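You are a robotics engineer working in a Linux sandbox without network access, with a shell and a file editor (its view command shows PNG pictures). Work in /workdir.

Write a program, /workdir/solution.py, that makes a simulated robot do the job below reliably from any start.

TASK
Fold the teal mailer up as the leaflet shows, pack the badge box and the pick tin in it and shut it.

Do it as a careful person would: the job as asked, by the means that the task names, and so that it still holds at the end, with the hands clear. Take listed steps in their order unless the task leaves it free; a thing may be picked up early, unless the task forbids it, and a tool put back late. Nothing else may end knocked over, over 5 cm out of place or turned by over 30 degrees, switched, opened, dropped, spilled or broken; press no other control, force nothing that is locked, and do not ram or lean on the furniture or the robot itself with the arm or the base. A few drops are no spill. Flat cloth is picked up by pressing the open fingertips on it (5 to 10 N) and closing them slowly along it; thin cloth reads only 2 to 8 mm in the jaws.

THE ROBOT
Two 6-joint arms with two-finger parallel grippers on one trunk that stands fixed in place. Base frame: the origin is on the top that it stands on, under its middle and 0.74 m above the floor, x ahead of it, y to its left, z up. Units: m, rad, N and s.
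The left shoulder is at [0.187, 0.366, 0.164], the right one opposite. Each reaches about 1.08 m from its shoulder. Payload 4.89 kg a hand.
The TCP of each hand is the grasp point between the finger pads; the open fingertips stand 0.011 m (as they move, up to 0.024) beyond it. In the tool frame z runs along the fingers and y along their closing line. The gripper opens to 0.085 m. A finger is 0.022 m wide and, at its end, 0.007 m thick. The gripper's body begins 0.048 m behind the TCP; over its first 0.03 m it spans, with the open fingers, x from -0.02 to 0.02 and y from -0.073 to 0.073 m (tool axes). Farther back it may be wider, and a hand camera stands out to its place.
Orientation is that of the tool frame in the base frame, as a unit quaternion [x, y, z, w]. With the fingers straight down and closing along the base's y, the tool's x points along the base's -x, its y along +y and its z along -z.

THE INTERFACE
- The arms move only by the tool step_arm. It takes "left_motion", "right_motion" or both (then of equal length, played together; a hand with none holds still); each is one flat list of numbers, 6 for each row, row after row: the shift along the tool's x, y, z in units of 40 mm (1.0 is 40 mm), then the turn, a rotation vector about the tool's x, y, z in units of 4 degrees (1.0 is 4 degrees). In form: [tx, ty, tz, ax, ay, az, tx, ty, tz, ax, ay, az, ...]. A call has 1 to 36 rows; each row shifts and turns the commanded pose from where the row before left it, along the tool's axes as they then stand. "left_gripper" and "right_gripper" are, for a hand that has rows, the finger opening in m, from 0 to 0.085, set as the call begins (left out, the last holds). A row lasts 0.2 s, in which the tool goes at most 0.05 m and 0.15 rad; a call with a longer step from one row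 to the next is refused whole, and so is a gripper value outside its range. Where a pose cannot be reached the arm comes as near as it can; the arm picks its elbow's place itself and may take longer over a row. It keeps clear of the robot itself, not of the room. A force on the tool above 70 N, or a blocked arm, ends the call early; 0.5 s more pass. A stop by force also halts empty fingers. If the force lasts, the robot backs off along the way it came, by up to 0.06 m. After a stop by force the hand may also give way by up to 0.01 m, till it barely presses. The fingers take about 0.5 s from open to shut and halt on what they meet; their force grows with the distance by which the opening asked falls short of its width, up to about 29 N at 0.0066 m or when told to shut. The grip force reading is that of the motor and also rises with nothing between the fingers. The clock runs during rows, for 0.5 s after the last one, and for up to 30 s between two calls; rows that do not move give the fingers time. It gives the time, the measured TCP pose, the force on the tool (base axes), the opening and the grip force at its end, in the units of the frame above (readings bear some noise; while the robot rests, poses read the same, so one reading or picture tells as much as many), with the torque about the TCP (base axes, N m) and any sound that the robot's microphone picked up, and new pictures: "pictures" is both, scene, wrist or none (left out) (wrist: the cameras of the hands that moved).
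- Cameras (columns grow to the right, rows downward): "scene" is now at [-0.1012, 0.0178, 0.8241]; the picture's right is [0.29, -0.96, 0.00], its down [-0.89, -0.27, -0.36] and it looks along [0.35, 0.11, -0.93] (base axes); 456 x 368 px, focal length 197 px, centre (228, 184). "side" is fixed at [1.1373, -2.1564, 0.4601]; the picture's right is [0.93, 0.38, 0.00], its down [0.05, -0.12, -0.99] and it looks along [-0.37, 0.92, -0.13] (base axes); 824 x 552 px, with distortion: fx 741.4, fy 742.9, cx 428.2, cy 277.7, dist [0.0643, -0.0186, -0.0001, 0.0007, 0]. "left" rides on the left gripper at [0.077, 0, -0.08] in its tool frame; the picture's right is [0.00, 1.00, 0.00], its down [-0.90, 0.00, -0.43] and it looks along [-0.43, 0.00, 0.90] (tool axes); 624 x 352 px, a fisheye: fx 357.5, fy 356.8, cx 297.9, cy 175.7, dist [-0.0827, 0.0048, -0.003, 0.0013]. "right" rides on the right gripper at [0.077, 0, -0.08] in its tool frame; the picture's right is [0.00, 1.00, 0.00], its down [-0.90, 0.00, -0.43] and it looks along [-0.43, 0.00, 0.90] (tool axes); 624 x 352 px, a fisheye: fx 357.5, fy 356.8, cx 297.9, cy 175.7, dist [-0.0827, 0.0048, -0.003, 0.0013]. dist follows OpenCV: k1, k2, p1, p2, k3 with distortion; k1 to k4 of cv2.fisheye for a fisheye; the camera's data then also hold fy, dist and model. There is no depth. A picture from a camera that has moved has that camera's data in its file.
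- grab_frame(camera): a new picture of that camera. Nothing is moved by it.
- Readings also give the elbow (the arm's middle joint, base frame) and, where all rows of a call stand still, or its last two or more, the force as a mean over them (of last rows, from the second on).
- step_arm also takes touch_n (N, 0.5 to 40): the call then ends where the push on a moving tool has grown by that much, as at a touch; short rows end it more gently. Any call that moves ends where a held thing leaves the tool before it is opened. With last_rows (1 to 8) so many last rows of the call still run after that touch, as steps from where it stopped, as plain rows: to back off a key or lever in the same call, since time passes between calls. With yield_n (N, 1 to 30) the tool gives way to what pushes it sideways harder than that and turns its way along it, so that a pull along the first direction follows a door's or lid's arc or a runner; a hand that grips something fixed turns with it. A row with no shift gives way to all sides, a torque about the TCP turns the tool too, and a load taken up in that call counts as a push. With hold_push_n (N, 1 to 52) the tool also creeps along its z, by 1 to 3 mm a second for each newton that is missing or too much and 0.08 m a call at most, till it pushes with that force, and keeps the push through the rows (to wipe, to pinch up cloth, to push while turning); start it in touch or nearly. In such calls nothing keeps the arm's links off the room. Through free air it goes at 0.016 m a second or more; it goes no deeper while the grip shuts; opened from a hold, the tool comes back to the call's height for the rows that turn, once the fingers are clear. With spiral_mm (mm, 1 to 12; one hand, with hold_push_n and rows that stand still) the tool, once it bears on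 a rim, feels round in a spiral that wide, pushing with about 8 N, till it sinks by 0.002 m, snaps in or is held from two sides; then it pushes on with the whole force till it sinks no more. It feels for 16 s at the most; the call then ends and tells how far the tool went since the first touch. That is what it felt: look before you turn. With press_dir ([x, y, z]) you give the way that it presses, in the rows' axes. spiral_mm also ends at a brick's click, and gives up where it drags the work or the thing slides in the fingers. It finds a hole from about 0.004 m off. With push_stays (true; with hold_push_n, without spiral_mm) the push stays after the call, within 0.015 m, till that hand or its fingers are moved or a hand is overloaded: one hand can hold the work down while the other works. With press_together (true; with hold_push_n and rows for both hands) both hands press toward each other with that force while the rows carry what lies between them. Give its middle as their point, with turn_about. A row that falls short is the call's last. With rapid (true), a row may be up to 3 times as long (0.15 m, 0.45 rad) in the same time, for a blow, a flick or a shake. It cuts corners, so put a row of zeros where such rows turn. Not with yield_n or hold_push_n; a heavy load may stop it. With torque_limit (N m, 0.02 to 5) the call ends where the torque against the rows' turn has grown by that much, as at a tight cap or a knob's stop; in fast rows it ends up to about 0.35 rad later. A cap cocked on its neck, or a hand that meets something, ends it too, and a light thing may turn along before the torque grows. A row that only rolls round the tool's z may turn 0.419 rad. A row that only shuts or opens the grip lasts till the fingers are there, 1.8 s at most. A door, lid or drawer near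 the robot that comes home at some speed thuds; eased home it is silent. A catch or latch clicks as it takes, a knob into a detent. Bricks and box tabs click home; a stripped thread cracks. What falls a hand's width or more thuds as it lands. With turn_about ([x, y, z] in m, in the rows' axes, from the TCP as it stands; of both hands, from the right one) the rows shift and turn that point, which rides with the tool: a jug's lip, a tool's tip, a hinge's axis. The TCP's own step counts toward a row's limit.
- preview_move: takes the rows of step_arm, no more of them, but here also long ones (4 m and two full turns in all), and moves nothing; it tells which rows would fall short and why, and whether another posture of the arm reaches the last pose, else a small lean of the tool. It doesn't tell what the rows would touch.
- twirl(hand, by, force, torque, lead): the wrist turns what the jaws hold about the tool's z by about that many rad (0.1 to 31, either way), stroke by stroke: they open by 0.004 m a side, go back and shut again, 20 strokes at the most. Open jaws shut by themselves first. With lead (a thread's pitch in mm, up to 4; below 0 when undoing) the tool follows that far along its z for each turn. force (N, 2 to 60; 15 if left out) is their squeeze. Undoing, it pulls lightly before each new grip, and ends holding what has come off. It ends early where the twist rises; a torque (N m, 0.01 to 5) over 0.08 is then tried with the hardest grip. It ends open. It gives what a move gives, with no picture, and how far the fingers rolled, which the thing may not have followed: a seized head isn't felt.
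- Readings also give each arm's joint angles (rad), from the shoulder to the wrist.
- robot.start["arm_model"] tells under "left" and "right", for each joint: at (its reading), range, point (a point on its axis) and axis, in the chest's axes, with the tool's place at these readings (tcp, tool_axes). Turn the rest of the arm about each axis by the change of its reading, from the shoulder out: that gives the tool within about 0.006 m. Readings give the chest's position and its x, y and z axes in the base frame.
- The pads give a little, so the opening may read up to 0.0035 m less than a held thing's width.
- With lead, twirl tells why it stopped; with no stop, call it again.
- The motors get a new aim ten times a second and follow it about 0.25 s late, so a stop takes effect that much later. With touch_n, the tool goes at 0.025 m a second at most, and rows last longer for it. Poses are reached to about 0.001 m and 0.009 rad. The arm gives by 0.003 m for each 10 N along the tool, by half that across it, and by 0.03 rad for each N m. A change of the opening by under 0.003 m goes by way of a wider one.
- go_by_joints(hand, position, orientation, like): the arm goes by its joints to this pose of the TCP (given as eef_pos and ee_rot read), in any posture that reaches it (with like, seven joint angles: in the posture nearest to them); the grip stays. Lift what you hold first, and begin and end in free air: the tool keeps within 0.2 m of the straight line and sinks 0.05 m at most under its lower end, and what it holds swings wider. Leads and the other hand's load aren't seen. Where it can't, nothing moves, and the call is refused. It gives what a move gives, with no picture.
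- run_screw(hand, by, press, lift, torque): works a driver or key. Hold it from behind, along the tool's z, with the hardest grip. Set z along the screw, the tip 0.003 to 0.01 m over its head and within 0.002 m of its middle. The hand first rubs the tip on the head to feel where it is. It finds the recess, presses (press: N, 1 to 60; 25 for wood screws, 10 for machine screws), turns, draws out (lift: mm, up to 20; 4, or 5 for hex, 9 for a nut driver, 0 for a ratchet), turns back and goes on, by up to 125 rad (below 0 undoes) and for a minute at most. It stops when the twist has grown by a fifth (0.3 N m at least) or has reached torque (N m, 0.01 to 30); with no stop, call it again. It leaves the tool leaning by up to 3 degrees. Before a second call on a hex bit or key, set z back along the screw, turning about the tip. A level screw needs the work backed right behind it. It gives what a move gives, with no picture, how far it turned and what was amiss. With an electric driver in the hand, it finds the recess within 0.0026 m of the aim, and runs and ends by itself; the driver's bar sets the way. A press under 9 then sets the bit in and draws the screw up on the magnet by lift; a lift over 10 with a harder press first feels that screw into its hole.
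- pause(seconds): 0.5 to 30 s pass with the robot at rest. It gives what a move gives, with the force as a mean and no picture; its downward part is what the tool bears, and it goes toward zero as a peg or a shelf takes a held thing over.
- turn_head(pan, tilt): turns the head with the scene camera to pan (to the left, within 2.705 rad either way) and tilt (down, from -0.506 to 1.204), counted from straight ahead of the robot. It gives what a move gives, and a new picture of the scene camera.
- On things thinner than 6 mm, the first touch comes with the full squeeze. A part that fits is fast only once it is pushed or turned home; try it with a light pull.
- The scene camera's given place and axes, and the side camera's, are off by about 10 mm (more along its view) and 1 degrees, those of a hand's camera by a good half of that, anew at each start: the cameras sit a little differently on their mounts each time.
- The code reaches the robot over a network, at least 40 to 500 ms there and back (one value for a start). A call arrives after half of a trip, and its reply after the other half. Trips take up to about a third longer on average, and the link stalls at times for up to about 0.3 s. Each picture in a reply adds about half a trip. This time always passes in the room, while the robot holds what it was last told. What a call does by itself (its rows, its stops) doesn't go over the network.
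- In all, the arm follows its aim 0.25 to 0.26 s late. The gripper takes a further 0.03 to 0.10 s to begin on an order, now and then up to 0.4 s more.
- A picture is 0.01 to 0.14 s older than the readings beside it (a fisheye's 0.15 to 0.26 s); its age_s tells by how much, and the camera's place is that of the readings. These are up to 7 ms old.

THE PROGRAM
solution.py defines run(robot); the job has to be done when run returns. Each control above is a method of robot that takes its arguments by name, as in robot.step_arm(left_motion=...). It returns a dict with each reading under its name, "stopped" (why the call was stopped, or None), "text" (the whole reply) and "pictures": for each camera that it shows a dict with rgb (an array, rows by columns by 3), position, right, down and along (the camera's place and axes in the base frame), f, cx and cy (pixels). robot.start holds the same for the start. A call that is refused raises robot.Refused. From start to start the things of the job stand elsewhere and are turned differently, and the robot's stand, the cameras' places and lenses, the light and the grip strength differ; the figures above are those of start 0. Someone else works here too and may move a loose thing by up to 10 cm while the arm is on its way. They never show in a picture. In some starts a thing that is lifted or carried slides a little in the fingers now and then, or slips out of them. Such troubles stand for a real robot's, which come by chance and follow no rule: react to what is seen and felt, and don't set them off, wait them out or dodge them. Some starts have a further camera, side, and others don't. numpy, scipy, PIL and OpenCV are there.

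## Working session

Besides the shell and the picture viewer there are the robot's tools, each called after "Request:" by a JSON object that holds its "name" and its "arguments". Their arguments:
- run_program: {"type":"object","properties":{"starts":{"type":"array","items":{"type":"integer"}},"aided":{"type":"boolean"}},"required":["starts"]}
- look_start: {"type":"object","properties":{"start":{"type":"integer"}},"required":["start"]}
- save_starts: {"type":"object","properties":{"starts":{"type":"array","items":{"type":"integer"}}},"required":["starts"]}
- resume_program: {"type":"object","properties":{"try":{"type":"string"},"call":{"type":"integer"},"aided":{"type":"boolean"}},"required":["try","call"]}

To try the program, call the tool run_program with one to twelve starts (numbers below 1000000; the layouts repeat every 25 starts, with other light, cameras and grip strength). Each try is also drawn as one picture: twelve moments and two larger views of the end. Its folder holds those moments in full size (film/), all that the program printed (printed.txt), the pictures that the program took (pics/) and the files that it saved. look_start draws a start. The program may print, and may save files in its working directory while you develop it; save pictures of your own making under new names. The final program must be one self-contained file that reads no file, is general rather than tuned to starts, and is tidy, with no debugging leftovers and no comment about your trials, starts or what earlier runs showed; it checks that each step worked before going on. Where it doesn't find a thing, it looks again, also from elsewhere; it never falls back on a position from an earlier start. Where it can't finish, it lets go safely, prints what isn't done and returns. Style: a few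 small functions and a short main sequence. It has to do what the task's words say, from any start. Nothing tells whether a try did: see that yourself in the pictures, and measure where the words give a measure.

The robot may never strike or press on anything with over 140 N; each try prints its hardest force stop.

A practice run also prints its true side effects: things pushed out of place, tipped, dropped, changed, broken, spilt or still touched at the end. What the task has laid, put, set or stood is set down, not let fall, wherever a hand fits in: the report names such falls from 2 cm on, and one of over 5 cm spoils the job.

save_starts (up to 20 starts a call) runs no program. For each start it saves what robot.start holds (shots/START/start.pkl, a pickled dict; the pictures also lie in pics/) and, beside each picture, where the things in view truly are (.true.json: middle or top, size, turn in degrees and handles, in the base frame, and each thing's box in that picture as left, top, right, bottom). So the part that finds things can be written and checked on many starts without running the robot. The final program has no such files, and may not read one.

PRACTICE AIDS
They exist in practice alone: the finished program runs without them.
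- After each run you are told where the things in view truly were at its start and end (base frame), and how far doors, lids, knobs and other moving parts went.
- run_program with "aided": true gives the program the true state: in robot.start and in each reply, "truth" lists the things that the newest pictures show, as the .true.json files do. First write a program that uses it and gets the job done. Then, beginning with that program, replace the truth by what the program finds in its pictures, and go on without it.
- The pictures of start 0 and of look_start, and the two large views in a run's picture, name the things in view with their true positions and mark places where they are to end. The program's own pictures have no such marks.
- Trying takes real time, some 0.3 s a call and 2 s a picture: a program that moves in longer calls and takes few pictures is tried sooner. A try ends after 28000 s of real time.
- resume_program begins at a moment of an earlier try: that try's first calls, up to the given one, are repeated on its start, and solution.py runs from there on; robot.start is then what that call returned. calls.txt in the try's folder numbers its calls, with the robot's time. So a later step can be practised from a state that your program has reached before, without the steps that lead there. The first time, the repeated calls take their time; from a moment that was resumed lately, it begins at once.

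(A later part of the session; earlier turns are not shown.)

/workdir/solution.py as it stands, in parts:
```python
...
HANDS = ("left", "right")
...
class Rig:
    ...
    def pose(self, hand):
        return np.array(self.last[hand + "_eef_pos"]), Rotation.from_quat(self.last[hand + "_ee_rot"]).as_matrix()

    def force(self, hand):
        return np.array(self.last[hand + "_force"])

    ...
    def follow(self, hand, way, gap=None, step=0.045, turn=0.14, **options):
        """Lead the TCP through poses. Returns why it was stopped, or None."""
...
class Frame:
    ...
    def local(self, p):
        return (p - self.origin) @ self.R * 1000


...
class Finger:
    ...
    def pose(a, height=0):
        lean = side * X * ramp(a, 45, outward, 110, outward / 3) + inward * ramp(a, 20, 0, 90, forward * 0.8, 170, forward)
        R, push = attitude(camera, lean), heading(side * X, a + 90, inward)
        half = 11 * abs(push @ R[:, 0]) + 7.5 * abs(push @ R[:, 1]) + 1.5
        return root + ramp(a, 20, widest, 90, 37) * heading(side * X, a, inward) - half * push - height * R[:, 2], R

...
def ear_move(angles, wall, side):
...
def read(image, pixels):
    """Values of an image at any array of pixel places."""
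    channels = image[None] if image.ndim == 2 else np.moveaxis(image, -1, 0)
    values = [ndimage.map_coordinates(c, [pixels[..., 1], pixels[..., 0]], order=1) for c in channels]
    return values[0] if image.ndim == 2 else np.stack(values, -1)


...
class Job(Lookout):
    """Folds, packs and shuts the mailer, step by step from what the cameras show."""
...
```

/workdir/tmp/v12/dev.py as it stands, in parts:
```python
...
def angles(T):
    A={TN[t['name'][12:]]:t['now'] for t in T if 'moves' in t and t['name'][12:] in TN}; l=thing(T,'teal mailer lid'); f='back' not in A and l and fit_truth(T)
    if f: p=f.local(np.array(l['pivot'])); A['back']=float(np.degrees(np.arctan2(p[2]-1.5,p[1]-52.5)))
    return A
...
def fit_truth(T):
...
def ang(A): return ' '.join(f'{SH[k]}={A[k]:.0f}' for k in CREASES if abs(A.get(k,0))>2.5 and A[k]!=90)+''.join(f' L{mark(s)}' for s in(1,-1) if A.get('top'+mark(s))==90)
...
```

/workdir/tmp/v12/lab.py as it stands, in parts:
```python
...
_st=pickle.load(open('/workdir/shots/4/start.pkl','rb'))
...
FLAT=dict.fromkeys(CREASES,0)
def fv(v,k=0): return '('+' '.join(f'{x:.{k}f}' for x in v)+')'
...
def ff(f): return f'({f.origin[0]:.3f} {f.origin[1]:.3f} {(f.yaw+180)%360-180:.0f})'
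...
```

View /workdir/tmp/m.png

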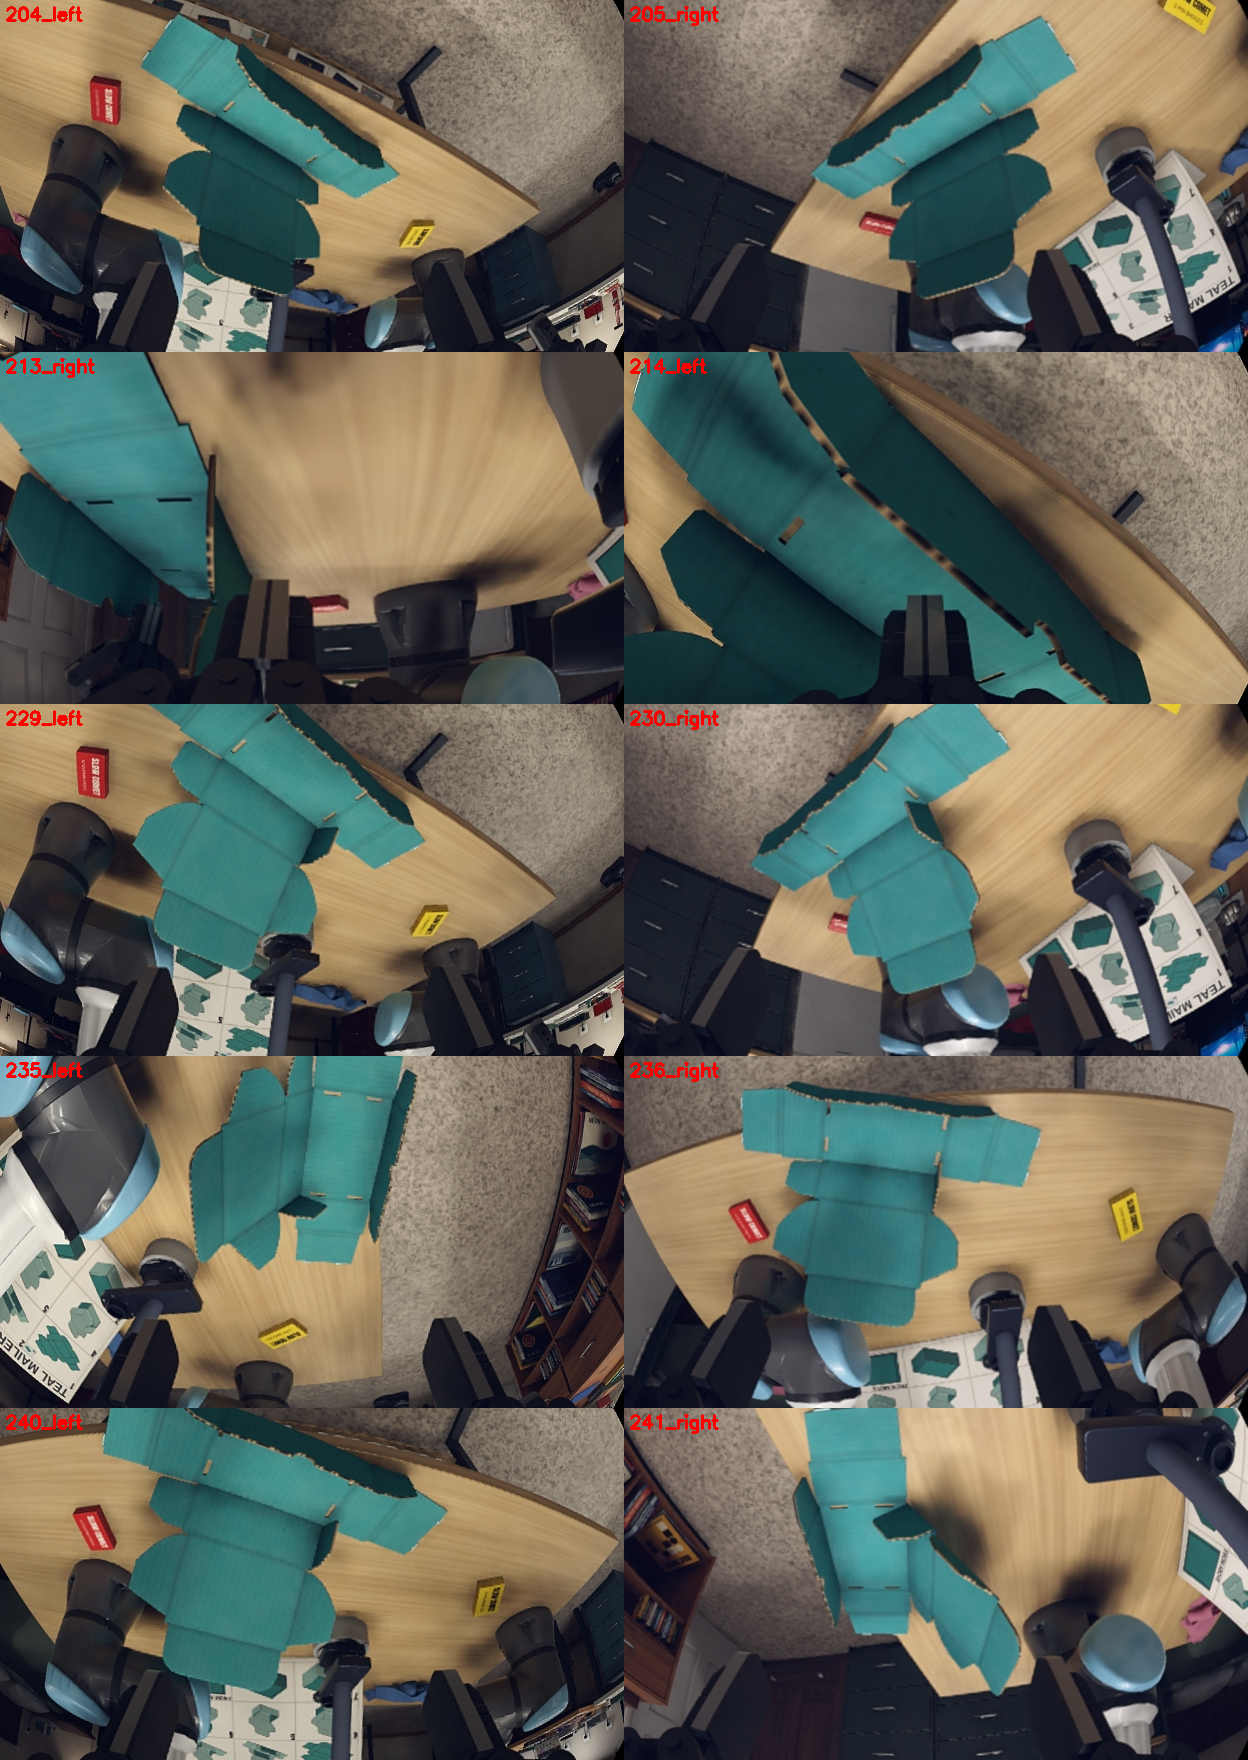

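```bash
cd /workdir; cat rig.py
```

```text
HANDS = ("left", "right")
LINK_RADII = np.array([70, 65, 58, 63, 48, 51, 51, 45, 40, 20, 12, 12, 25]) / 1000
BERTHS = LINK_RADII + np.array([18, 32, 22, 12, 13, 11, 6, 0, 2, 0, 0, 0, -3]) / 1000
BULKY = [4, 5, 6, 7, 8, 12]
POST = np.array([[[0, 0, 0], [0, 0, 0.22]], [[0, 0, 0.22], [-0.1, 0, 0.8]],
                 [[0, 0, 0.08], [0.05, 0, 0.08]], [[-0.1, 0, 0.78], [-0.1, 0, 0.84]]], float)
POST_RADII = np.array([0.045, 0.039, 0.032, 0.11])
FEET, FEET_RADII = np.array([[(1, side, 0), (1, side, 0.3)] for side in (1, -1)]), np.array([0.107, 0.107])
JOINT_PACE = np.array([3.0, 3.0, 2.5, 1.5, 1.2, 1.0])
JOINT_SPREAD = np.array([0.4, 0.25, 0.3, 0.4, 0.2, 0.6])
GIVE, OPEN = 0.0003, 0.085
WAITING_PANS = np.radians([-70, -140, -25, 5])


class Stuck(Exception):
    """A step cannot be carried out as planned."""


def opposite(hand):
    return HANDS[hand == "left"]


def reach(gap):
    """How far the fingertips stand beyond the TCP at an opening."""
    return np.sqrt(0.0575 ** 2 - (gap / 2 - 0.0055) ** 2) - 0.033


def hand_capsules(p, R, gap):
    """End points of the capsules that enclose the gripper's body, knuckles, fingers and camera."""
    shut = np.array([[(0, 0, -160), (0, 0, -90)], [(0, -43, -68), (0, 43, -68)], [(0, -2, 5), (0, -43, -60)],
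                     [(0, 2, 5), (0, 43, -60)], [(30, 0, -120), (80, 0, -95)]]) / 1000
    spread = np.multiply.outer([[0, 0], [-0.14, 0.14], [-0.5, -0.14], [0.5, 0.14], [0, 0]], (0, 1, 0))
    return p[..., None, None, :] + np.einsum("...ij,...cej->...cei", R, shut + np.multiply.outer(gap, spread))


def capsules(arm, q, gap):
    """End points of the capsules that enclose an arm, from its column to its hand camera."""
    P, R = arm.chain(q)
    hand = hand_capsules(P[..., 7, :], R, gap)
    line = np.concatenate([P[..., :1, :] * [1, 1, 0], P[..., :7, :], hand[..., 0, :1, :]], -2)
    return np.concatenate([np.stack([line[..., :-1, :], line[..., 1:, :]], -2), hand], -3)


def clear_of(links, radii, points):
    """Least distance between a set of capsules and a cloud of points."""
    ends = links.reshape(-1, 3)
    points = points[((points > ends.min(0) - 0.11) & (points < ends.max(0) + 0.11)).all(1)]
    if not len(points):
        return np.ones(links.shape[:-3])
    a, d = links[..., 0, :], links[..., 1, :] - links[..., 0, :]
    along, dd = d @ points.T - dot(d, a)[..., None], dot(d, d)[..., None]
    t = np.clip(along / dd, 0, 1)
    square = dot(points, points) - 2 * a @ points.T + dot(a, a)[..., None] - 2 * t * along + t * t * dd
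    return (np.sqrt(np.abs(square.min(-1))) - radii).min(-1)


def apart(a, radii_a, b, radii_b):
    """Least distance between two sets of capsules."""
    p, q = a[..., :, None, 0, :], b[..., None, :, 0, :]
    d, e, r = a[..., :, None, 1, :] - p, b[..., None, :, 1, :] - q, p - q
    dd, ee, de, dr, er = dot(d, d), dot(e, e) + 1e-12, dot(d, e), dot(d, r), dot(e, r)
    s = np.clip((de * er - ee * dr) / (dd * ee - de * de + 1e-12), 0, 1)
    t = np.clip((de * s + er) / ee, 0, 1)
    s = np.clip((de * t - dr) / dd, 0, 1)
    between = np.linalg.norm(r + s[..., None] * d - t[..., None] * e, axis=-1)
    return (between - radii_a[:, None] - radii_b).min((-2, -1))


def berth(a, b):
    """Room between two arms beyond what the robot itself keeps."""
    return apart(a[..., 2:, :, :], BERTHS[2:], b, BERTHS + 0.025 * (np.arange(len(BERTHS)) == 2))


def waiting(arm):
    """Postures in which an arm is drawn up out of the way."""
    pans = np.clip(WAITING_PANS, arm.range[0, 0] + 0.1, arm.range[0, 1] - 0.1)
    return np.array([[pan, *np.radians([-12, 75, 63, 90, 0])] for pan in dict.fromkeys(pans)])


def posed(arm, q):
    points, R = arm.chain(q)
    return points[-1], R


def idle(arm, links):
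    """The first waiting pose that leaves another arm's postures enough room, and that room."""
    q = waiting(arm)
    room = berth(links[None], capsules(arm, q, OPEN)[:, None]).min(1)
    best = np.minimum(room, 0.04).argmax()
    return room[best], posed(arm, q[best])


def freedom(arm, q, links):
    """Room left to joint limits, singular postures, the head post, the arms' feet and the arm's own links (m)."""
    _, lift, elbow, wrist, swing, _ = np.moveaxis(q, -1, 0)
    limits = (np.minimum(q - arm.range[:, 0], arm.range[:, 1] - q).min(-1) - 0.04) * 0.2
    ahead = arm.upper * np.sin(lift) + arm.fore * np.sin(lift + elbow) + arm.link * np.cos(lift + elbow - wrist)
    bent = (np.sin(swing) - 0.3) * 0.2, (2.77 - elbow) * 0.4, (elbow - 0.35) * 0.2, ahead - 0.06
    post = apart(links[..., 2:, :, :], LINK_RADII[2:], POST, POST_RADII)
    feet = apart(links[..., 7:, :, :], LINK_RADII[7:], arm.base * FEET, FEET_RADII)
    own = apart(links[..., 6:, :, :], BERTHS[6:], links[..., :3, :, :], BERTHS[:3])
    return np.min([limits, *bent, post, feet, own], 0)


class Rig:
    """Both arms: keeps the commanded poses, plans free moves and sends rows."""

    def __init__(self, robot):
        self.robot, self.last = robot, robot.start
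        model, chest = robot.start["arm_model"], np.array(robot.start["chest position"])
        self.arms = {h: Arm(model[h], chest) for h in HANDS}
        self.gap = {h: min(max(robot.start[h + "_finger_gap"], 0.0), OPEN) for h in HANDS}
        self.aim = {h: self.pose(h) for h in HANDS}
        self.things, self.laden, self.clicks = np.zeros((0, 3)), None, 0
        self.random = np.random.default_rng(0)

    def pose(self, hand):
        return np.array(self.last[hand + "_eef_pos"]), Rotation.from_quat(self.last[hand + "_ee_rot"]).as_matrix()

    def force(self, hand):
        return np.array(self.last[hand + "_force"])

    def links(self, hand):
        arm = self.arms[hand]
        return capsules(arm, arm.joints(*self.aim[hand]), self.gap[hand])

    def drawn_up(self, hand):
        return capsules(self.arms[hand], waiting(self.arms[hand])[0], OPEN)

    def pause(self, seconds):
        self.last = self.robot.pause(seconds=seconds)

    def fence(self, points):
        """Limit the arms' pan so that their shoulders do not swing into tall things."""
        for hand, arm in self.arms.items():
            q = np.tile(arm.joints(*self.aim[hand]), (701, 1))
            q[:, 0] += np.arange(-350, 351) * 0.015
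            room = clear_of(capsules(arm, q, 0)[:, 1:2], LINK_RADII[1:2], points)
            free, _ = ndimage.label((room >= min(0.002, room[350] - 0.002)) & (abs(q[:, 0]) < arm.widest_pan))
            arm.range[0] = np.clip(q[free == free[350], 0][[0, -1]] + [-0.08, 0.08], -arm.widest_pan, arm.widest_pan)

    def rows(self, hand, way, step, turn):
        p, R = self.aim[hand]
        rows = []
        for q, Q in way:
            twist = Rotation.from_matrix(R.T @ Q).as_rotvec()
            n = max(1, int(np.ceil(max(np.linalg.norm(q - p) / step, np.linalg.norm(twist) / turn))))
            shift, spin = (q - p) / n, Rotation.from_rotvec(twist / n).as_matrix()
            for _ in range(n):
                row = np.r_[R.T @ shift / 0.04, twist / n / np.radians(4)]
                p, R = p + shift, R @ spin
                rows.append((row, (p, R)))
        return rows

    def follow(self, hand, way, gap=None, step=0.045, turn=0.14, **options):
        """Lead the TCP through poses. Returns why it was stopped, or None."""
        if gap is not None:
            self.gap[hand] = float(gap)
        rows = self.rows(hand, way, step, turn)
        for i in range(0, len(rows), 36):
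            part = rows[i:i + 36]
            motion = {hand + "_motion": [float(v) for row, _ in part for v in row], hand + "_gripper": self.gap[hand]}
            self.last = self.robot.step_arm(**motion, **options)
            self.clicks += self.last["text"].partition("heard:")[2].partition("\n")[0].count("click")
            self.aim[hand] = part[-1][1]
            missed = np.linalg.norm(self.pose(hand)[0] - GIVE * self.force(hand) - self.aim[hand][0]) > 0.02
            if "hold_push_n" in options:
                p, R = self.pose(hand)
                self.aim[hand], missed = (p - GIVE * self.force(hand), R), False
            if self.last["stopped"] or missed:
                self.aim[hand] = self.pose(hand)
                return self.last["stopped"] or "fell short"
        return None

    def wait(self, hand, rows=2, gap=None, **options):
        return self.follow(hand, [self.aim[hand]] * rows, gap, **options)

    def settle(self, hand, within=0.0008):
        """In free air, take out the difference between the commanded and the measured pose."""
        goal = self.aim[hand]
        for _ in range(2):
            p, R = self.pose(hand)
            if np.linalg.norm(p - goal[0]) < within and np.abs(R - goal[1]).max() < 0.012:
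                return
            self.aim[hand] = p, R
            self.follow(hand, [goal])

    def room(self, hand, q, gap, others):
        """Room around the arm, in metres, for each posture in q."""
        arm = self.arms[hand]
        links = capsules(arm, q, gap)
        room = np.minimum(freedom(arm, q, links), berth(links, others))
        room = np.minimum(room, (links[:, 4:, :, 2].min(-1) - LINK_RADII[4:]).min(-1))
        room = np.minimum(room, clear_of(links[:, 2:], LINK_RADII[2:] + 0.005, self.things))
        if hand == self.laden:
            tips = links[:, 10:12, 0]
            room = np.minimum(room, clear_of((0.6 * tips + 0.4 * tips[:, ::-1])[:, None], 0.045, self.things))
        return room

    def route(self, hand, poses, gap, others, margin=0.02):
        """Postures of a clear way between two poses, found by growing a tree of ways from each; or None."""
        arm = self.arms[hand]
        ends = np.array([arm.joints(*pose) for pose in poses])
        tight = self.room(hand, ends, gap, others)
        if tight[1] < -0.012:
            return None
        length = lambda a, b: np.linalg.norm((b - a) * JOINT_PACE, axis=-1)
        line = lambda a, b: np.linspace(a, b, int(length(a, b) / 0.07) + 2)[1:]

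        def clear(a, b):
            q = line(a, b)
            need = np.minimum(margin, (tight + 0.02 * length(q[:, None], ends)).min(1) - 0.003)
            return all((self.room(hand, q[i::6], gap, others) >= need[i::6]).all() for i in range(min(6, len(q))))

        trees, lifts = [[[q]] for q in ends], (0, 0.05, 0.11, 0.2)
        for i in range(500):
            side, (p, R) = i % 2, poses[i % 2]
            if i < 2 * len(lifts):
                way, q = trees[side][0], arm.joints(p + UP * lifts[i // 2], R)
            else:
                way = trees[side][self.random.integers(len(trees[side]))]
                pull = (ends[1 - side] - way[-1]) * self.random.uniform(0, 0.5)
                q = way[-1] + self.random.uniform(0.1, 1) * (pull + self.random.normal(0, 1, 6) * JOINT_SPREAD)
            if not clear(way[-1], q):
                continue
            trees[side].append(way + [q])
            rest = min(trees[1 - side], key=lambda other: length(other[-1], q))
            if clear(q, rest[-1]):
                corners, out = (way + [q] + rest[::-1])[::1 - 2 * side], []
                while len(corners) > 1:
                    skip = next((k for k in range(len(corners) - 1, 1, -1) if clear(corners[0], corners[k])), 1)
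                    out.append(line(corners[0], corners[skip]))
                    corners = corners[skip:]
                return np.vstack(out)
        return None

    def sequence(self, stops, at, seen, margin):
        """Moves of one arm at a time that bring both to their last stop, by way of the others if need be."""
        if all(at[hand] == len(stops[hand]) - 1 for hand in HANDS):
            return []
        links = lambda hand, i: capsules(self.arms[hand], self.arms[hand].joints(*stops[hand][i][0]), stops[hand][i][1])
        for back, (hand, other) in itertools.product(range(1, 5), (HANDS, HANDS[::-1])):
            then, others = at | {hand: len(stops[hand]) - back}, links(other, at[other])
            if then[hand] <= at[hand] or then in seen:
                continue
            if berth(links(hand, then[hand]), others) < min(margin, berth(links(hand, -1), links(other, -1))):
                continue
            (start, gap), (goal, new_gap) = stops[hand][at[hand]], stops[hand][then[hand]]
            q = self.route(hand, (start, goal), min(gap, new_gap), others, margin)
            if q is not None:
                seen.append(then)
                rest = self.sequence(stops, then, seen, margin)
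                if rest is not None:
                    return [(hand, q, goal, new_gap)] + rest
        return None

    def travel(self, hand, postures, goal, gap):
        P, R = self.arms[hand].chain(postures)
        way, (p, Q) = [], self.aim[hand]
        for i in range(len(P) - 1):
            if np.linalg.norm(P[i + 1, -1] - p) > 0.045 or np.trace(Q.T @ R[i + 1]) < 1 + 2 * np.cos(0.14):
                p, Q = P[i, -1], R[i]
                way.append((p, Q))
        why = self.follow(hand, way + [goal], min(gap, self.gap[hand]))
        return why or gap > self.gap[hand] and self.wait(hand, 1, gap)

    def arrange(self, goals):
        """Bring the hands through free air to their goals, each a pose and an opening; one with none waits aside."""
        for hand, other in (HANDS, HANDS[::-1]):
            if hand not in goals:
                arm, (pose, gap) = self.arms[other], goals[other]
                goals = goals | {hand: (idle(self.arms[hand], capsules(arm, arm.joints(*pose)[None], gap))[1], self.gap[hand])}
        for margin in (0.02, 0.008, 0.002):
            if any(np.linalg.norm(self.links(hand)[3].mean(0) - self.last[hand + "_elbow"]) > 0.2 for hand in HANDS):
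                raise Stuck("an arm is not in the posture that was planned")
            stops = {}
            for hand, arm in self.arms.items():
                now, goal = (self.aim[hand], self.gap[hand]), goals[hand]
                there = np.allclose(np.vstack(now[0]), np.vstack(goal[0])) and now[1] == goal[1]
                aside = [(posed(arm, q), now[1]) for q in waiting(arm)[::-1] if q[0] > -2]
                stops[hand] = [now] if there else [now, *aside, goal]
            moves = self.sequence(stops, dict.fromkeys(HANDS, 0), [], margin)
            if moves is not None and not any(self.travel(*move) for move in moves):
                return
            if self.last["stopped"] and self.laden:
                break
        raise Stuck("the arms did not get to their places")
```

View /workdir/runs/089_start5003/film/10_420s.png

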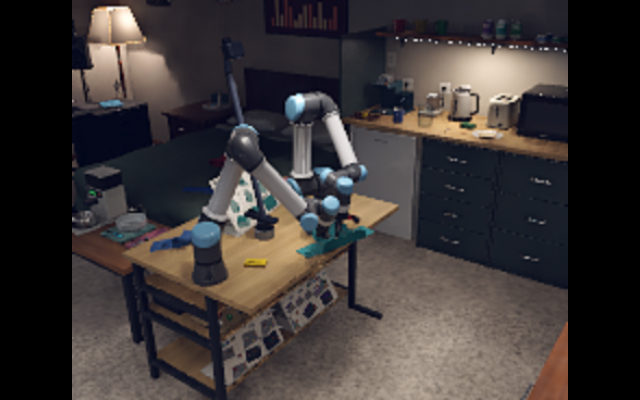

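```bash
cd /workdir; sed -n 1,133p dev.py | cut -c1-220; cat tmp/solution_dev.py; cat model.py
```

```text
exec(open('/workdir/lab.py').read())
import os,re,glob,traceback
TN={'front wall':'front','back wall':'back','lid':'lid','tuck flap':'tuck'}
for _w,_m in(('left','-'),('right','+')):
    for _a,_b in(('front ear','front ear'),('back ear','back ear'),('outer wall','outer'),('wall top','top'),('inner wall','inner'),('lid wing','wing')): TN[f'{_w} {_a}']=_b+_m
SH={n:{'front':'F','back':'B','front ear':'eF','back ear':'eB','outer':'o','top':'t','inner':'i','wing':'w'}.get(n.rstrip('+-'),n.rstrip('+-'))+n[len(n.rstrip('+-')):] for n in CREASES}
def angles(T):
    A={TN[t['name'][12:]]:t['now'] for t in T if 'moves' in t and t['name'][12:] in TN}; l=thing(T,'teal mailer lid'); f='back' not in A and l and fit_truth(T)
    if f: p=f.local(np.array(l['pivot'])); A['back']=float(np.degrees(np.arctan2(p[2]-1.5,p[1]-52.5)))
    return A
def thing(T,n): return next((t for t in T if t['name']==n),None)
def fit_truth(T):
    A=[];B=[];ys=[]; PIV={'front':(0,-52.5),'back':(0,52.5),'outer-':(-83,0),'outer+':(83,0)}
    for t in {t['name']:t for t in T}.values():
        n=TN.get(t['name'][12:]) if 'moves' in t else None
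        if t['name']=='teal mailer': A.append((0,0));B.append(t['centre'][:2]); ys.append((t['yaw'],0.7))
        elif n in PIV: A.append(PIV[n]);B.append(t['pivot'][:2])
        if n in('outer+','outer-'): ys.append((np.degrees(np.arctan2(t['axis'][1],t['axis'][0]))+(90 if n=='outer+' else -90),1.5))
    if not ys: return None
    A=np.array(A)/1000;B=np.array(B); a=A-A.mean(0); q=B-B.mean(0)
    if len(A)>2: ys.append((np.degrees(np.arctan2((a[:,0]*q[:,1]-a[:,1]*q[:,0]).sum(),(a*q).sum())),1.))
    yaw=np.degrees(np.angle(sum(w*np.exp(1j*np.radians(y)) for y,w in ys)))
    return Frame(*(B.mean(0)-turned(UP,yaw)[:2,:2]@A.mean(0)),yaw)
def ang(A): return ' '.join(f'{SH[k]}={A[k]:.0f}' for k in CREASES if abs(A.get(k,0))>2.5 and A[k]!=90)+''.join(f' L{mark(s)}' for s in(1,-1) if A.get('top'+mark(s))==90)
def errs(sh,T,tol=3):
    f=fit_truth(T); A=angles(T)
    if f is None: return ''
    return 'err'+fv(np.r_[f.local(sh.frame.origin)[:2],(sh.frame.yaw-f.yaw+180)%360-180],1)+''.join(f' {SH[k]}{sh.angles[k]:.0f}/{v:.0f}' for k,v in A.items() if abs(v-sh.angles[k])>(tol if k in loose(sh.angles) else 12)
def pack_shape(s): return s and (xyy(s.frame),dict(s.angles))
def unpack_shape(p): return p and Shape(Frame(*p[0]),dict(p[1]))
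def unpack_views(L): return [View(dict(v['pic'],rgb=cv2.imdecode(v['png'],1)),v['fix'],v['links'],v['radii']) for v in L]
_View=View
class View(_View):
    def __init__(s,picture,fix,links,radii): _View.__init__(s,picture,fix,links,radii); s.args=links,radii
class Spy:
    def __init__(s,r,n=0): s.r=r; s.n=n; s.truth=[]; s.log=open('log.txt','a',buffering=1); s.start=r.start; s.Refused=r.Refused; s.t=0
    def __getattr__(s,name):
        f=getattr(s.r,name)
        def g(**k):
            s.n+=1; r=f(**k); s.truth=r.get('truth') or []; s.t=r.get('time_s',s.t)
            m=re.search('heard:.*',r['text'])
            if m: print('   ',m.group(0)[:80],file=s.log); re.search('thud|crack',m.group(0)) and print('SOUND',m.group(0)[:60])
            if 'short' in r['text'] or 'posture' in r['text']: print('    text:',[l for l in r['text'].split('\n') if 'short' in l or 'posture' in l][0][:200],file=s.log)
            if r.get('stopped') and 'as was asked' not in r['stopped']: print('    stopped:',r['stopped'][:150],file=s.log)
            return r
        return g
class D(Job):
    TRUTH=False; STOP=None; k=0; prev={}; line=''
    def say(s,*a): print(*a,file=s.robot.log)
    def note(s,*a): s.line+=' '+' '.join(map(str,a)); s.say(*a)
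    def flush(s): print(s.line.strip(),flush=True); s.line=''
    def view(s,hand):
        v=Job.view(s,hand); v.truth=s.robot.truth; v.hand=hand; s.recent.append(v); return v
    def dump(s,tag,views=None,**k):
        views=s.recent if views is None else views; s.k+=1
        pickle.dump(dict(views=[dict(pic={a:b for a,b in v.picture.items() if a!='rgb'},png=cv2.imencode('.png',v.picture['rgb'])[1],fix=v.fix.copy(),links=v.args[0],radii=v.args[1],hand=v.hand) for v in views],truth=sum
    def survey(s):
        try: Job.survey(s)
        finally:
            T=sum((v.truth for v in s.recent),[]); n=len(s.recent); s.dump('survey')
            if s.table: s.note('survey',n,ff(s.shape.frame),errs(s.shape,T),'leaflet',s.table.leaflet and ff(s.table.leaflet),*[k[:5]+ff(f) for k,f in s.items.items()],'pan',*[fv(np.degrees(a.range[0])) for a in s.arms.v
    def calibrate(s):
        try: Job.calibrate(s)
        finally:
            V=s.recent[-8:]; s.note('| cal',len(s.recent),errs(s.shape,sum((v.truth for v in V),[])),fv([100*s.shape.agreement([v]).mean() for v in V])); s.say(fv(s.fix,2)); s.dump('calib'); s.flush()
    def measure(s,views,guesses,changed):
        t=time.process_time(); ok=Job.measure(s,views,guesses,changed); T=sum((v.truth for v in views),[])
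        s.note('->' if ok else 'NOFIT',f'{100*s.shape.agreement(views).mean():.0f}%',fv([s.shape.evidence(views,c) for c in changed]),errs(s.shape,T)); s.say(f'  fit {time.process_time()-t:.1f}s true',ang(angles(T)))
        s.dump('look',views[-2:],earlier=len(views)-2,guesses=[pack_shape(g) for g in guesses],changed=list(changed))
        if s.TRUTH and fit_truth(T):
            A=s.shape.angles|{k:float(v)+1e-3 for k,v in angles(T).items()}
            for d in(1,-1):
                if s.tabs[d]>=2 and A['outer'+mark(d)]>80: A|=square(d)
            s.shape=Shape(fit_truth(T),A); return True
        return ok
    def steady(s,shape,views):
        ok=_stays(shape,views); T=sum((v.truth for v in views),[]); s.dump('hover',views,ok=ok)
        if not ok: s.note('MOVED?',errs(s.shape,T))
        return ok
    def perform(s,move):
        c=move.cast(s.arms,s.shape.frame,s.table.clutter(s.items)); s.plan=c[2] or []
        s.note(c[1] and c[1][0]+f'{c[0]*1000:.0f}'); s.say('  plan',c[2] and move.plans.index(c[2]),move.holds and c[3] and (fv(c[3][0]),fv(c[3][1][:,0],1),fv(-c[3][1][:2,2],2))); Job.perform(s,move)
    def play(s,h,st,frame):
        try: Job.play(s,h,st,frame)
        finally:
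            r=s.last; T=s.robot.truth; A=angles(T); ch={k:v for k,v in A.items() if abs(v-s.prev.get(k,0))>1.9}; s.prev=s.prev|ch; p,R=s.pose(h); m=thing(T,'teal mailer')
            mv=np.r_[s.shape.frame.local(np.array(m['centre']))[:2],(m['yaw']-s.shape.frame.yaw+180)%360-180,m['tilt']] if m else np.zeros(4)
            s.say(' ',s.robot.n,s.plan.index(st) if st in s.plan else '-',h[0]+'!'*bool(r.get('stopped')),fv(frame.local(p+R[:,2]*reach(r[h+'_finger_gap']))),f"g{r[h+'_finger_gap']*1000:.0f}",'F'+fv(frame.R.T@s.force(h))
    def begin(s,step):
        import contextlib
        with contextlib.redirect_stdout(None): Job.begin(s,step)
    def recover(s,why):
        s.note(f'[{str(why)[:110]}]'); isinstance(why,Stuck) or s.note(traceback.format_exc()[-700:])
        import contextlib
        with contextlib.redirect_stdout(None): Job.recover(s,why)
    def carry(s,name,hand,pick,put,goal):
        s.plan=[]; s.note(name[:5],hand[0],ff(s.items[name]),'to','box' if goal is s.shape.frame else ff(goal)); Job.carry(s,name,hand,pick,put,goal)
    def draw_out(s,name,hand,move):
        s.plan=[]; s.recent=[]; views=s.recent; f=s.items[name]; s.note(name[:5],hand[0],ff(f),'to',fv(f.point(move.plans[0][-1].poses[0][0])[:2],3))
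        try: Job.draw_out(s,name,hand,move)
        finally:
            t=thing(sum((v.truth for v in views[::-1]),[]),name); s.note('now',ff(s.items[name]),t and fv(t['centre'],3))
    def pack(s,planner):
        s.recent=[]; views=s.recent
        try: Job.pack(s,planner)
        finally:
            s.dump('pack',views); s.note('packed',len(s.packed),*[n[:5]+fv(np.r_[s.shape.frame.local(np.array(t['centre'])),(t['yaw']-s.shape.frame.yaw+90)%180-90,t.get('tilt',0)]) for n in ITEMS if (t:=thing(sum((v.trut
    def save(s):
        t=dict(s.table.__dict__); t['leaflet']=t['shown']=None
        pickle.dump(dict(table=t,fix=s.fix,shape=pack_shape(s.shape),items={k:xyy(f) for k,f in s.items.items()},range={h:a.range for h,a in s.arms.items()},model=s.model,**{k:getattr(s,k) for k in KEEP}),open(f'state{s.
    def load(s,d):
        s.table=Table.__new__(Table); s.table.__dict__.update(d['table']); s.fix[:]=d['fix']; s.shape=unpack_shape(d['shape']); s.items={k:Frame(*v) for k,v in d['items'].items()}
        for h,a in s.arms.items(): a.range=d['range'][h]
        for k in KEEP: k in d and setattr(s,k,d[k])
    def advance(s):
        s.save(); n=s.robot.n; s.say('=== call',n); t=time.process_time(); s.recent=[]; step='?'
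        if s.STOP and s.STOP(s): raise SystemExit
        try: Job.advance(s); step=s.done[-1]
        finally: s.line=f"{n} {SH.get(step,step)}"+s.line+(' '+ff(s.shape.frame) if step=='slide' else ' '+ang({k:s.shape.angles[k] for k in RECIPES[step][1]}) if step in RECIPES else ''); s.say(f'  now {ff(s.shape.frame
_stays=Shape.stays_in
KEEP=('packed','tabs','gap','aim','last','clicks','done','setbacks')
def dev_run(robot,resume=None,**opts):
    t0=time.time(); d=None; n=0
    if resume: n=resume[1]; d=pickle.load(open(glob.glob(f'/workdir/runs/{resume[0]}/state{n:04d}.pkl')[0],'rb'))
    spy=Spy(robot,n)
    if d: spy.start=d['last']|{'arm_model':d['model']}
    j=D(spy); j.model=spy.start['arm_model']; j.recent=[]; j.__dict__.update(opts)
    Shape.stays_in=lambda shape,views:j.steady(shape,views)
    if d: j.load(d); j.survey=j.calibrate=lambda:None
    try: j.run()
    except SystemExit: pass
    except Exception: j.flush(); print(traceback.format_exc()[-900:])
    j.line and j.flush(); print('real',round(time.time()-t0),'sim',round(spy.t),'calls',spy.n)
import os
os.environ.update(OMP_NUM_THREADS='1',OPENBLAS_NUM_THREADS='1')
exec(open('/workdir/dev.py').read())
def run(robot): dev_run(robot)
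def mirrored(half):
    return half + [(-x, y) for x, y in reversed(half)]


def arc(x, y, radius, first, last):
    return [(x + radius * np.cos(a), y + radius * np.sin(a)) for a in np.radians(np.linspace(first, last, 5))]


def blank():
    """The flat mailer in mm. For each panel: its parent, a point of its crease, its direction, its outline."""
    panels = {
        "base": (None, None, None, mirrored([(83, -52.5), (83, 52.5)])),
        "front": ("base", (0, -52.5), (0, -1), mirrored(arc(0, -111, 11, 90, 0) + [(80.5, -111), (80.5, -52.5)])),
        "back": ("base", (0, 52.5), (0, 1), mirrored([(80.5, 52.5), (80.5, 111.5)])),
        "lid": ("back", (0, 111.5), (0, 1), mirrored([(72.5, 111.5), (72.5, 213.5)])),
        "tuck": ("lid", (0, 213.5), (0, 1), mirrored([(67.5, 213.5)] + arc(47.5, 246, 20, 0, 90))),
    }
    ear = [(79.5, 55.5), (124, 55.5), (128, 59.5), (128, 92.5), (103, 107), (79.5, 108.5)]
    tab = [(206.5, 17.5), (209.5, 19), (209.5, 36), (206.5, 37.5), (206.5, 46.5)]
    sides = {
        "front ear": ("front", 79.5, [(x, -y) for x, y in ear]),
        "back ear": ("back", 79.5, ear),
        "wing": ("lid", 72.4, [(72.4, 114), (84.4, 116.5), (99.4, 126.5), (112.4, 141.5), (122, 157.5),
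                               (122, 189.5), (72.4, 205.5)]),
        "outer": ("base", 83, [(83, -53.5), (142.5, -53.5), (142.5, 53.5), (83, 53.5)]),
        "top": ("outer", 142.5, [(142.5, -53.5), (149, -53.5), (149, 53.5), (142.5, 53.5)]),
        "inner": ("top", 149, [(149, -50)] + [(x, -y) for x, y in tab[::-1]] + tab + [(149, 50)]),
    }
    for side, mark in ((1, "+"), (-1, "-")):
        for name, (parent, x, outline) in sides.items():
            parent += mark if parent in sides else ""
            panels[name + mark] = (parent, (side * x, 0), (side, 0), [(side * a, b) for a, b in outline])
    return panels


PANELS = blank()
CREASES = [name for name in PANELS if name != "base"]


def turned(axis, degrees):
    return cv2.Rodrigues(np.multiply(axis, np.radians(degrees)))[0]


def placed(angles):
    """For each panel, the rotation and shift that take its flat mid-plane to its folded place (mm)."""
    out = {"base": (np.eye(3), 1.5 * UP)}
    for name in CREASES:
        parent, point, (dx, dy), _ = PANELS[name]
        R, t = out[parent]
        fold, point = turned((dy, -dx, 0), angles.get(name, 0.0)), np.array([*point, 0.0])
        out[name] = R @ fold, t + R @ (point - fold @ point)
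    return out


class Frame:
    """Where something lies on the table; its own points are in mm."""

    def __init__(self, x, y, yaw):
        self.origin, self.yaw = np.array([x, y, 0.0]), yaw
        self.R = turned(UP, yaw)

    def point(self, p):
        return self.origin + np.asarray(p, float) @ self.R.T / 1000

    def local(self, p):
        return (p - self.origin) @ self.R * 1000


def surface(angles, names=PANELS):
    """Points spread over panels of the folded mailer (mm)."""
    points, places = [], placed(angles)
    for name in names:
        R, t = places[name]
        outline = np.array(PANELS[name][3], np.float32)
        low, high = outline.min(0), outline.max(0)
        grid = itertools.product(*(np.linspace(a, b, int((b - a) / 22) + 2) for a, b in zip(low, high)))
        flat = [p for p in grid if cv2.pointPolygonTest(outline, p, True) > -4]
        points.append(np.array(flat) @ R[:, :2].T + t)
    return np.vstack(points)
```

```bash
cd /workdir; cat > tmp/diag.py <<'E'
import os
os.environ.update(OMP_NUM_THREADS='1',OPENBLAS_NUM_THREADS='1')
exec(open('/workdir/dev.py').read())
def run(robot):
    class W:
        start=robot.start|{'arm_model':_st['arm_model']}
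        def __getattr__(s,n): return getattr(robot,n)
    j=Job(W()); T=[]
    for c in ('scene','left','right'): T+=robot.grab_frame(camera=c).get('truth') or []
    f=fit_truth(T); A=FLAT|angles(T); print(ff(f),ang(A),'stopped',robot.start.get('stopped'))
    def show(tag):
        r=j.last; print(tag,*[h[0]+fv(f.local(j.pose(h)[0]))+'F'+fv(f.R.T@j.force(h)) for h in HANDS],ang(angles(r.get('truth') or [])),r.get('stopped'))
    show('start')
    for h in HANDS: print(h,'x',fv(f.R.T@j.pose(h)[1][:,0],2),'z',fv(f.R.T@j.pose(h)[1][:,2],2),fv(np.degrees(j.last[h+'_joint angles'])))
    p,R=j.pose('right'); best=None
    for back in range(66,100,2):
      for first in (-11,-5,1,7):
        m=ear_move(A|{'back':back,'back ear-':first},'back',-1)
        for i,pl in enumerate(m.plans):
            q,Q=pl[0].way(f)[-1]; d=np.linalg.norm(q-p)+0.1*np.abs(Q-R).max()
            if best is None or d<best[0]: best=(d,back,first,i,pl)
    print(best[:4]); pl=best[4]; j.gap={'left':0.,'right':0.}
    for k,st in enumerate(pl[1:]):
        way=st.way(f)
        for i in range(0,len(way),2):
            j.follow('right',way[i:i+2],0,pictures='scene',**st.how); show(f'{k}.{i}')
    p,R=j.pose('left')
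    for d in (10,20,40): j.follow('left',[(p-R[:,2]*d/1000,R)],pictures='scene'); show(f'lift{d}')
E
cp tmp/diag.py solution.py
```

```text
(no output)
```

Request:
{"name": "resume_program", "arguments": {"try": "089_start5003", "call": 187, "aided": true}}

```text
start 5003: the program ran to its end; ended at 442 s after 20 calls; force stops 2, the hardest at 74 N; side effects: none; picture: runs/090_start5003/film.png
truly, at the start (base frame, m): teal mailer middle [0.221, 0.157, 0.002], turned 71.0 degrees; badge box middle [0.151, -0.234, 0.009], turned -153.0 degrees; teal mailer inside top [0.217, 0.158, 0.003], turned 71.0 degrees; pick tin middle [0.21, 0.399, 0.008], turned -170.0 degrees; teal mailer front wall middle [0.298, 0.131, 0.002], turned to 0.0 degrees (shut 90.0, open 0.0); teal mailer right front ear middle [0.331, 0.228, 0.002], turned to -0.0 degrees (shut 90.0, open 0.0); teal mailer left front ear middle [0.264, 0.034, 0.002], turned to -0.0 degrees (shut 90.0, open 0.0); teal mailer right outer wall middle [0.258, 0.264, 0.002], turned to -0.0 degrees (shut 90.0, open 0.0); teal mailer left outer wall middle [0.184, 0.05, 0.002], turned to -0.0 degrees (shut 90.0, open 0.0); teal mailer right wall top middle [0.269, 0.295, 0.002], turned to 0.0 degrees (shut 90.0, open 0.0); teal mailer left wall top middle [0.174, 0.019, 0.002], turned to 0.0 degrees (shut 90.0, open 0.0); teal mailer right inner wall middle [0.279, 0.326, 0.002], turned to 0.0 degrees (shut 90.0, open 0.0); teal mailer left inner wall middle [0.163, -0.011, 0.002], turned to 0.0 degrees (shut 90.0, open 0.0); teal mailer back wall middle [0.143, 0.184, 0.002], turned to -0.0 degrees (shut 90.0, open 0.0); teal mailer right back ear middle [0.178, 0.281, 0.002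], turned to 0.0 degrees (shut 90.0, open 0.0); teal mailer left back ear middle [0.111, 0.086, 0.002], turned to 0.0 degrees (shut 90.0, open 0.0)
truly, at the end (base frame, m): teal mailer middle [0.321, 0.2, 0.002], turned 74.0 degrees; badge box middle [0.151, -0.234, 0.009], turned -153.0 degrees; teal mailer inside top [0.317, 0.201, 0.003], turned 74.0 degrees; pick tin middle [0.21, 0.399, 0.008], turned -170.0 degrees; teal mailer back wall middle [0.268, 0.216, 0.031], turned to 84.0 degrees (shut 90.0, open 0.0); teal mailer front wall middle [0.373, 0.185, 0.031], turned to 86.6 degrees (shut 90.0, open 0.0); teal mailer left back ear middle [0.253, 0.118, 0.031], turned to 35.9 degrees (shut 90.0, open 0.0); teal mailer lid middle [0.26, 0.218, 0.111], turned to -0.0 degrees (shut 90.0, open 0.0); teal mailer left inner wall middle [0.271, 0.029, 0.003], turned to 0.6 degrees (shut 90.0, open 0.0); teal mailer left front ear middle [0.348, 0.085, 0.029], turned to -9.9 degrees (shut 90.0, open 0.0); teal mailer left outer wall middle [0.289, 0.092, 0.002], turned to 0.1 degrees (shut 90.0, open 0.0); teal mailer left lid wing middle [0.238, 0.128, 0.112], turned to 12.1 degrees (shut 90.0, open 0.0); teal mailer left wall top middle [0.28, 0.06, 0.002], turned to 0.8 degrees (shut 90.0, open 0.0); teal mailer right back ear middle [0.293, 0.315, 0.029], turned to -11.1 degrees (shut 90.0, open 0.0); teal mailer right front ear middle [0.406, 0.282, 0.029], turned to -9.9 degrees (shut 90.0, open 0.0); teal mailer right outer wall middle [0.353, 0.308, 0.002], turned to 0.0 degrees (shut 90.0, open 0.0)
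truly, parts that move: teal mailer front wall turns from 90 (shut) to 0 (open) degrees: 0 at the start, 0 to 148 on the way, 86.6 at the end; teal mailer right front ear turns from 90 (shut) to 0 (open) degrees: -0 at the start, -26.6 to -0 on the way, -9.9 at the end; teal mailer left front ear turns from 90 (shut) to 0 (open) degrees: -0 at the start, -26.6 to 0.2 on the way, -9.9 at the end; teal mailer right outer wall turns from 90 (shut) to 0 (open) degrees: -0 at the start, -0.2 to 1 on the way, 0 at the end; teal mailer left outer wall turns from 90 (shut) to 0 (open) degrees: -0 at the start, -0.2 to 0.5 on the way, 0.1 at the end; teal mailer right wall top turns from 90 (shut) to 0 (open) degrees: 0 at the start, 0 to 2 on the way, 1.1 at the end; teal mailer left wall top turns from 90 (shut) to 0 (open) degrees: 0 at the start, -0.3 to 1.1 on the way, 0.8 at the end; teal mailer right inner wall turns from 90 (shut) to 0 (open) degrees: 0 at the start, 0 to 0 on the way, -0 at the end
(0.281 0.150 76) F=87 B=83 eF+=-10 eB+=-11 eB-=-11 stopped None
start l(26 -26 44)F(-0 -2 42) r(-109 91 38)F(0 1 1) F=87 B=83 eF+=-10 eB+=-11 eB-=-11 None
left x (0.70 -0.70 -0.13) z (-0.02 0.17 -0.99) (21 1 0 137 128 88 -128)
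right x (-0.74 0.00 -0.67) z (0.67 0.00 -0.74) (55 27 0 147 214 76 -16)
(np.float64(0.002139077219571245), 84, -11, 1)
0.0 l(26 -26 44)F(-0 -3 42) r(-117 86 40)F(0 -1 1) F=87 B=83 eF+=-10 eB+=-11 eB-=-11 None
0.2 l(26 -26 44)F(-1 -3 42) r(-128 73 39)F(-0 1 -0) F=87 B=83 eF+=-10 eB+=-11 None
0.4 l(26 -26 44)F(0 -3 41) r(-132 58 39)F(-1 1 0) F=87 B=88 eF+=-10 eB+=-11 eF-=-10 eB-=13 None
0.6 l(26 -26 44)F(0 -3 42) r(-133 45 40)F(-3 9 3) F=89 B=98 eF+=-10 eB+=-11 eF-=-10 eB-=21 None
0.8 l(27 -20 27)F(-0 8 42) r(-124 24 40)F(-1 0 0) F=137 B=86 eF+=-10 eB+=-11 eF-=-10 eB-=4 None
0.10 l(27 -20 27)F(1 6 40) r(-107 8 43)F(-6 -3 7) F=138 B=86 eF+=-10 eB+=-11 eF-=-10 eB-=43 None
0.12 l(31 -21 27)F(15 4 39) r(-93 5 42)F(-29 4 5) F=138 B=85 lid=-6 eF+=-10 eB+=-11 eF-=-10 eB-=72 w-=28 None
0.14 l(33 -22 28)F(1 -0 4) r(-88 5 43)F(-2 -0 1) F=88 B=86 eF+=-10 eB+=-11 eF-=-10 eB-=49 w-=12 stopped in row 2 (left hand): the force on the tool passed its limit at 70 N (the readings are from after the stop); the commanded pose is now the measured one
0.16 l(33 -21 28)F(0 -1 3) r(-57 15 40)F(-2 -2 4) F=87 B=91 eF+=-10 eB+=-11 eF-=-10 eB-=63 w-=17 None
0.18 l(32 -21 28)F(0 0 3) r(-52 21 39)F(-2 -2 2) F=87 B=93 eF+=-10 eB+=-11 eF-=-10 eB-=62 w-=15 None
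0.20 l(32 -21 28)F(-0 -1 2) r(-52 21 39)F(-2 -3 3) F=87 B=93 eF+=-10 eB+=-11 eF-=-10 eB-=62 w-=15 None
1.0 l(33 -22 28)F(-1 -1 2) r(-63 9 39)F(-1 0 -1) F=87 B=93 eF+=-10 eB+=-11 eF-=-10 eB-=48 w-=13 None
1.2 l(33 -21 28)F(-0 1 1) r(-93 5 40)F(-0 0 -0) F=87 B=87 eF+=-10 eB+=-11 eF-=-10 eB-=36 w-=12 None
1.4 l(33 -21 28)F(0 0 1) r(-146 -11 95)F(0 -1 0) F=87 B=87 eF+=-10 eB+=-11 eF-=-10 eB-=36 w-=12 None
lift10 l(36 -20 27)F(-7 -1 17) r(-146 -11 96)F(-1 1 0) F=87 B=84 eF+=-10 eB+=-11 eF-=-10 eB-=36 w-=12 None
lift20 l(38 -20 31)F(0 0 -0) r(-146 -11 96)F(0 -0 1) F=87 B=84 eF+=-10 eB+=-11 eF-=-10 eB-=36 w-=12 None
lift40 l(36 -25 51)F(0 -0 -0) r(-146 -11 96)F(0 -0 0) F=87 B=84 eF+=-10 eB+=-11 eF-=-10 eB-=36 w-=12 None
```

```bash
cd /workdir; cp final.py solution.py
```

```text
(no output)
```

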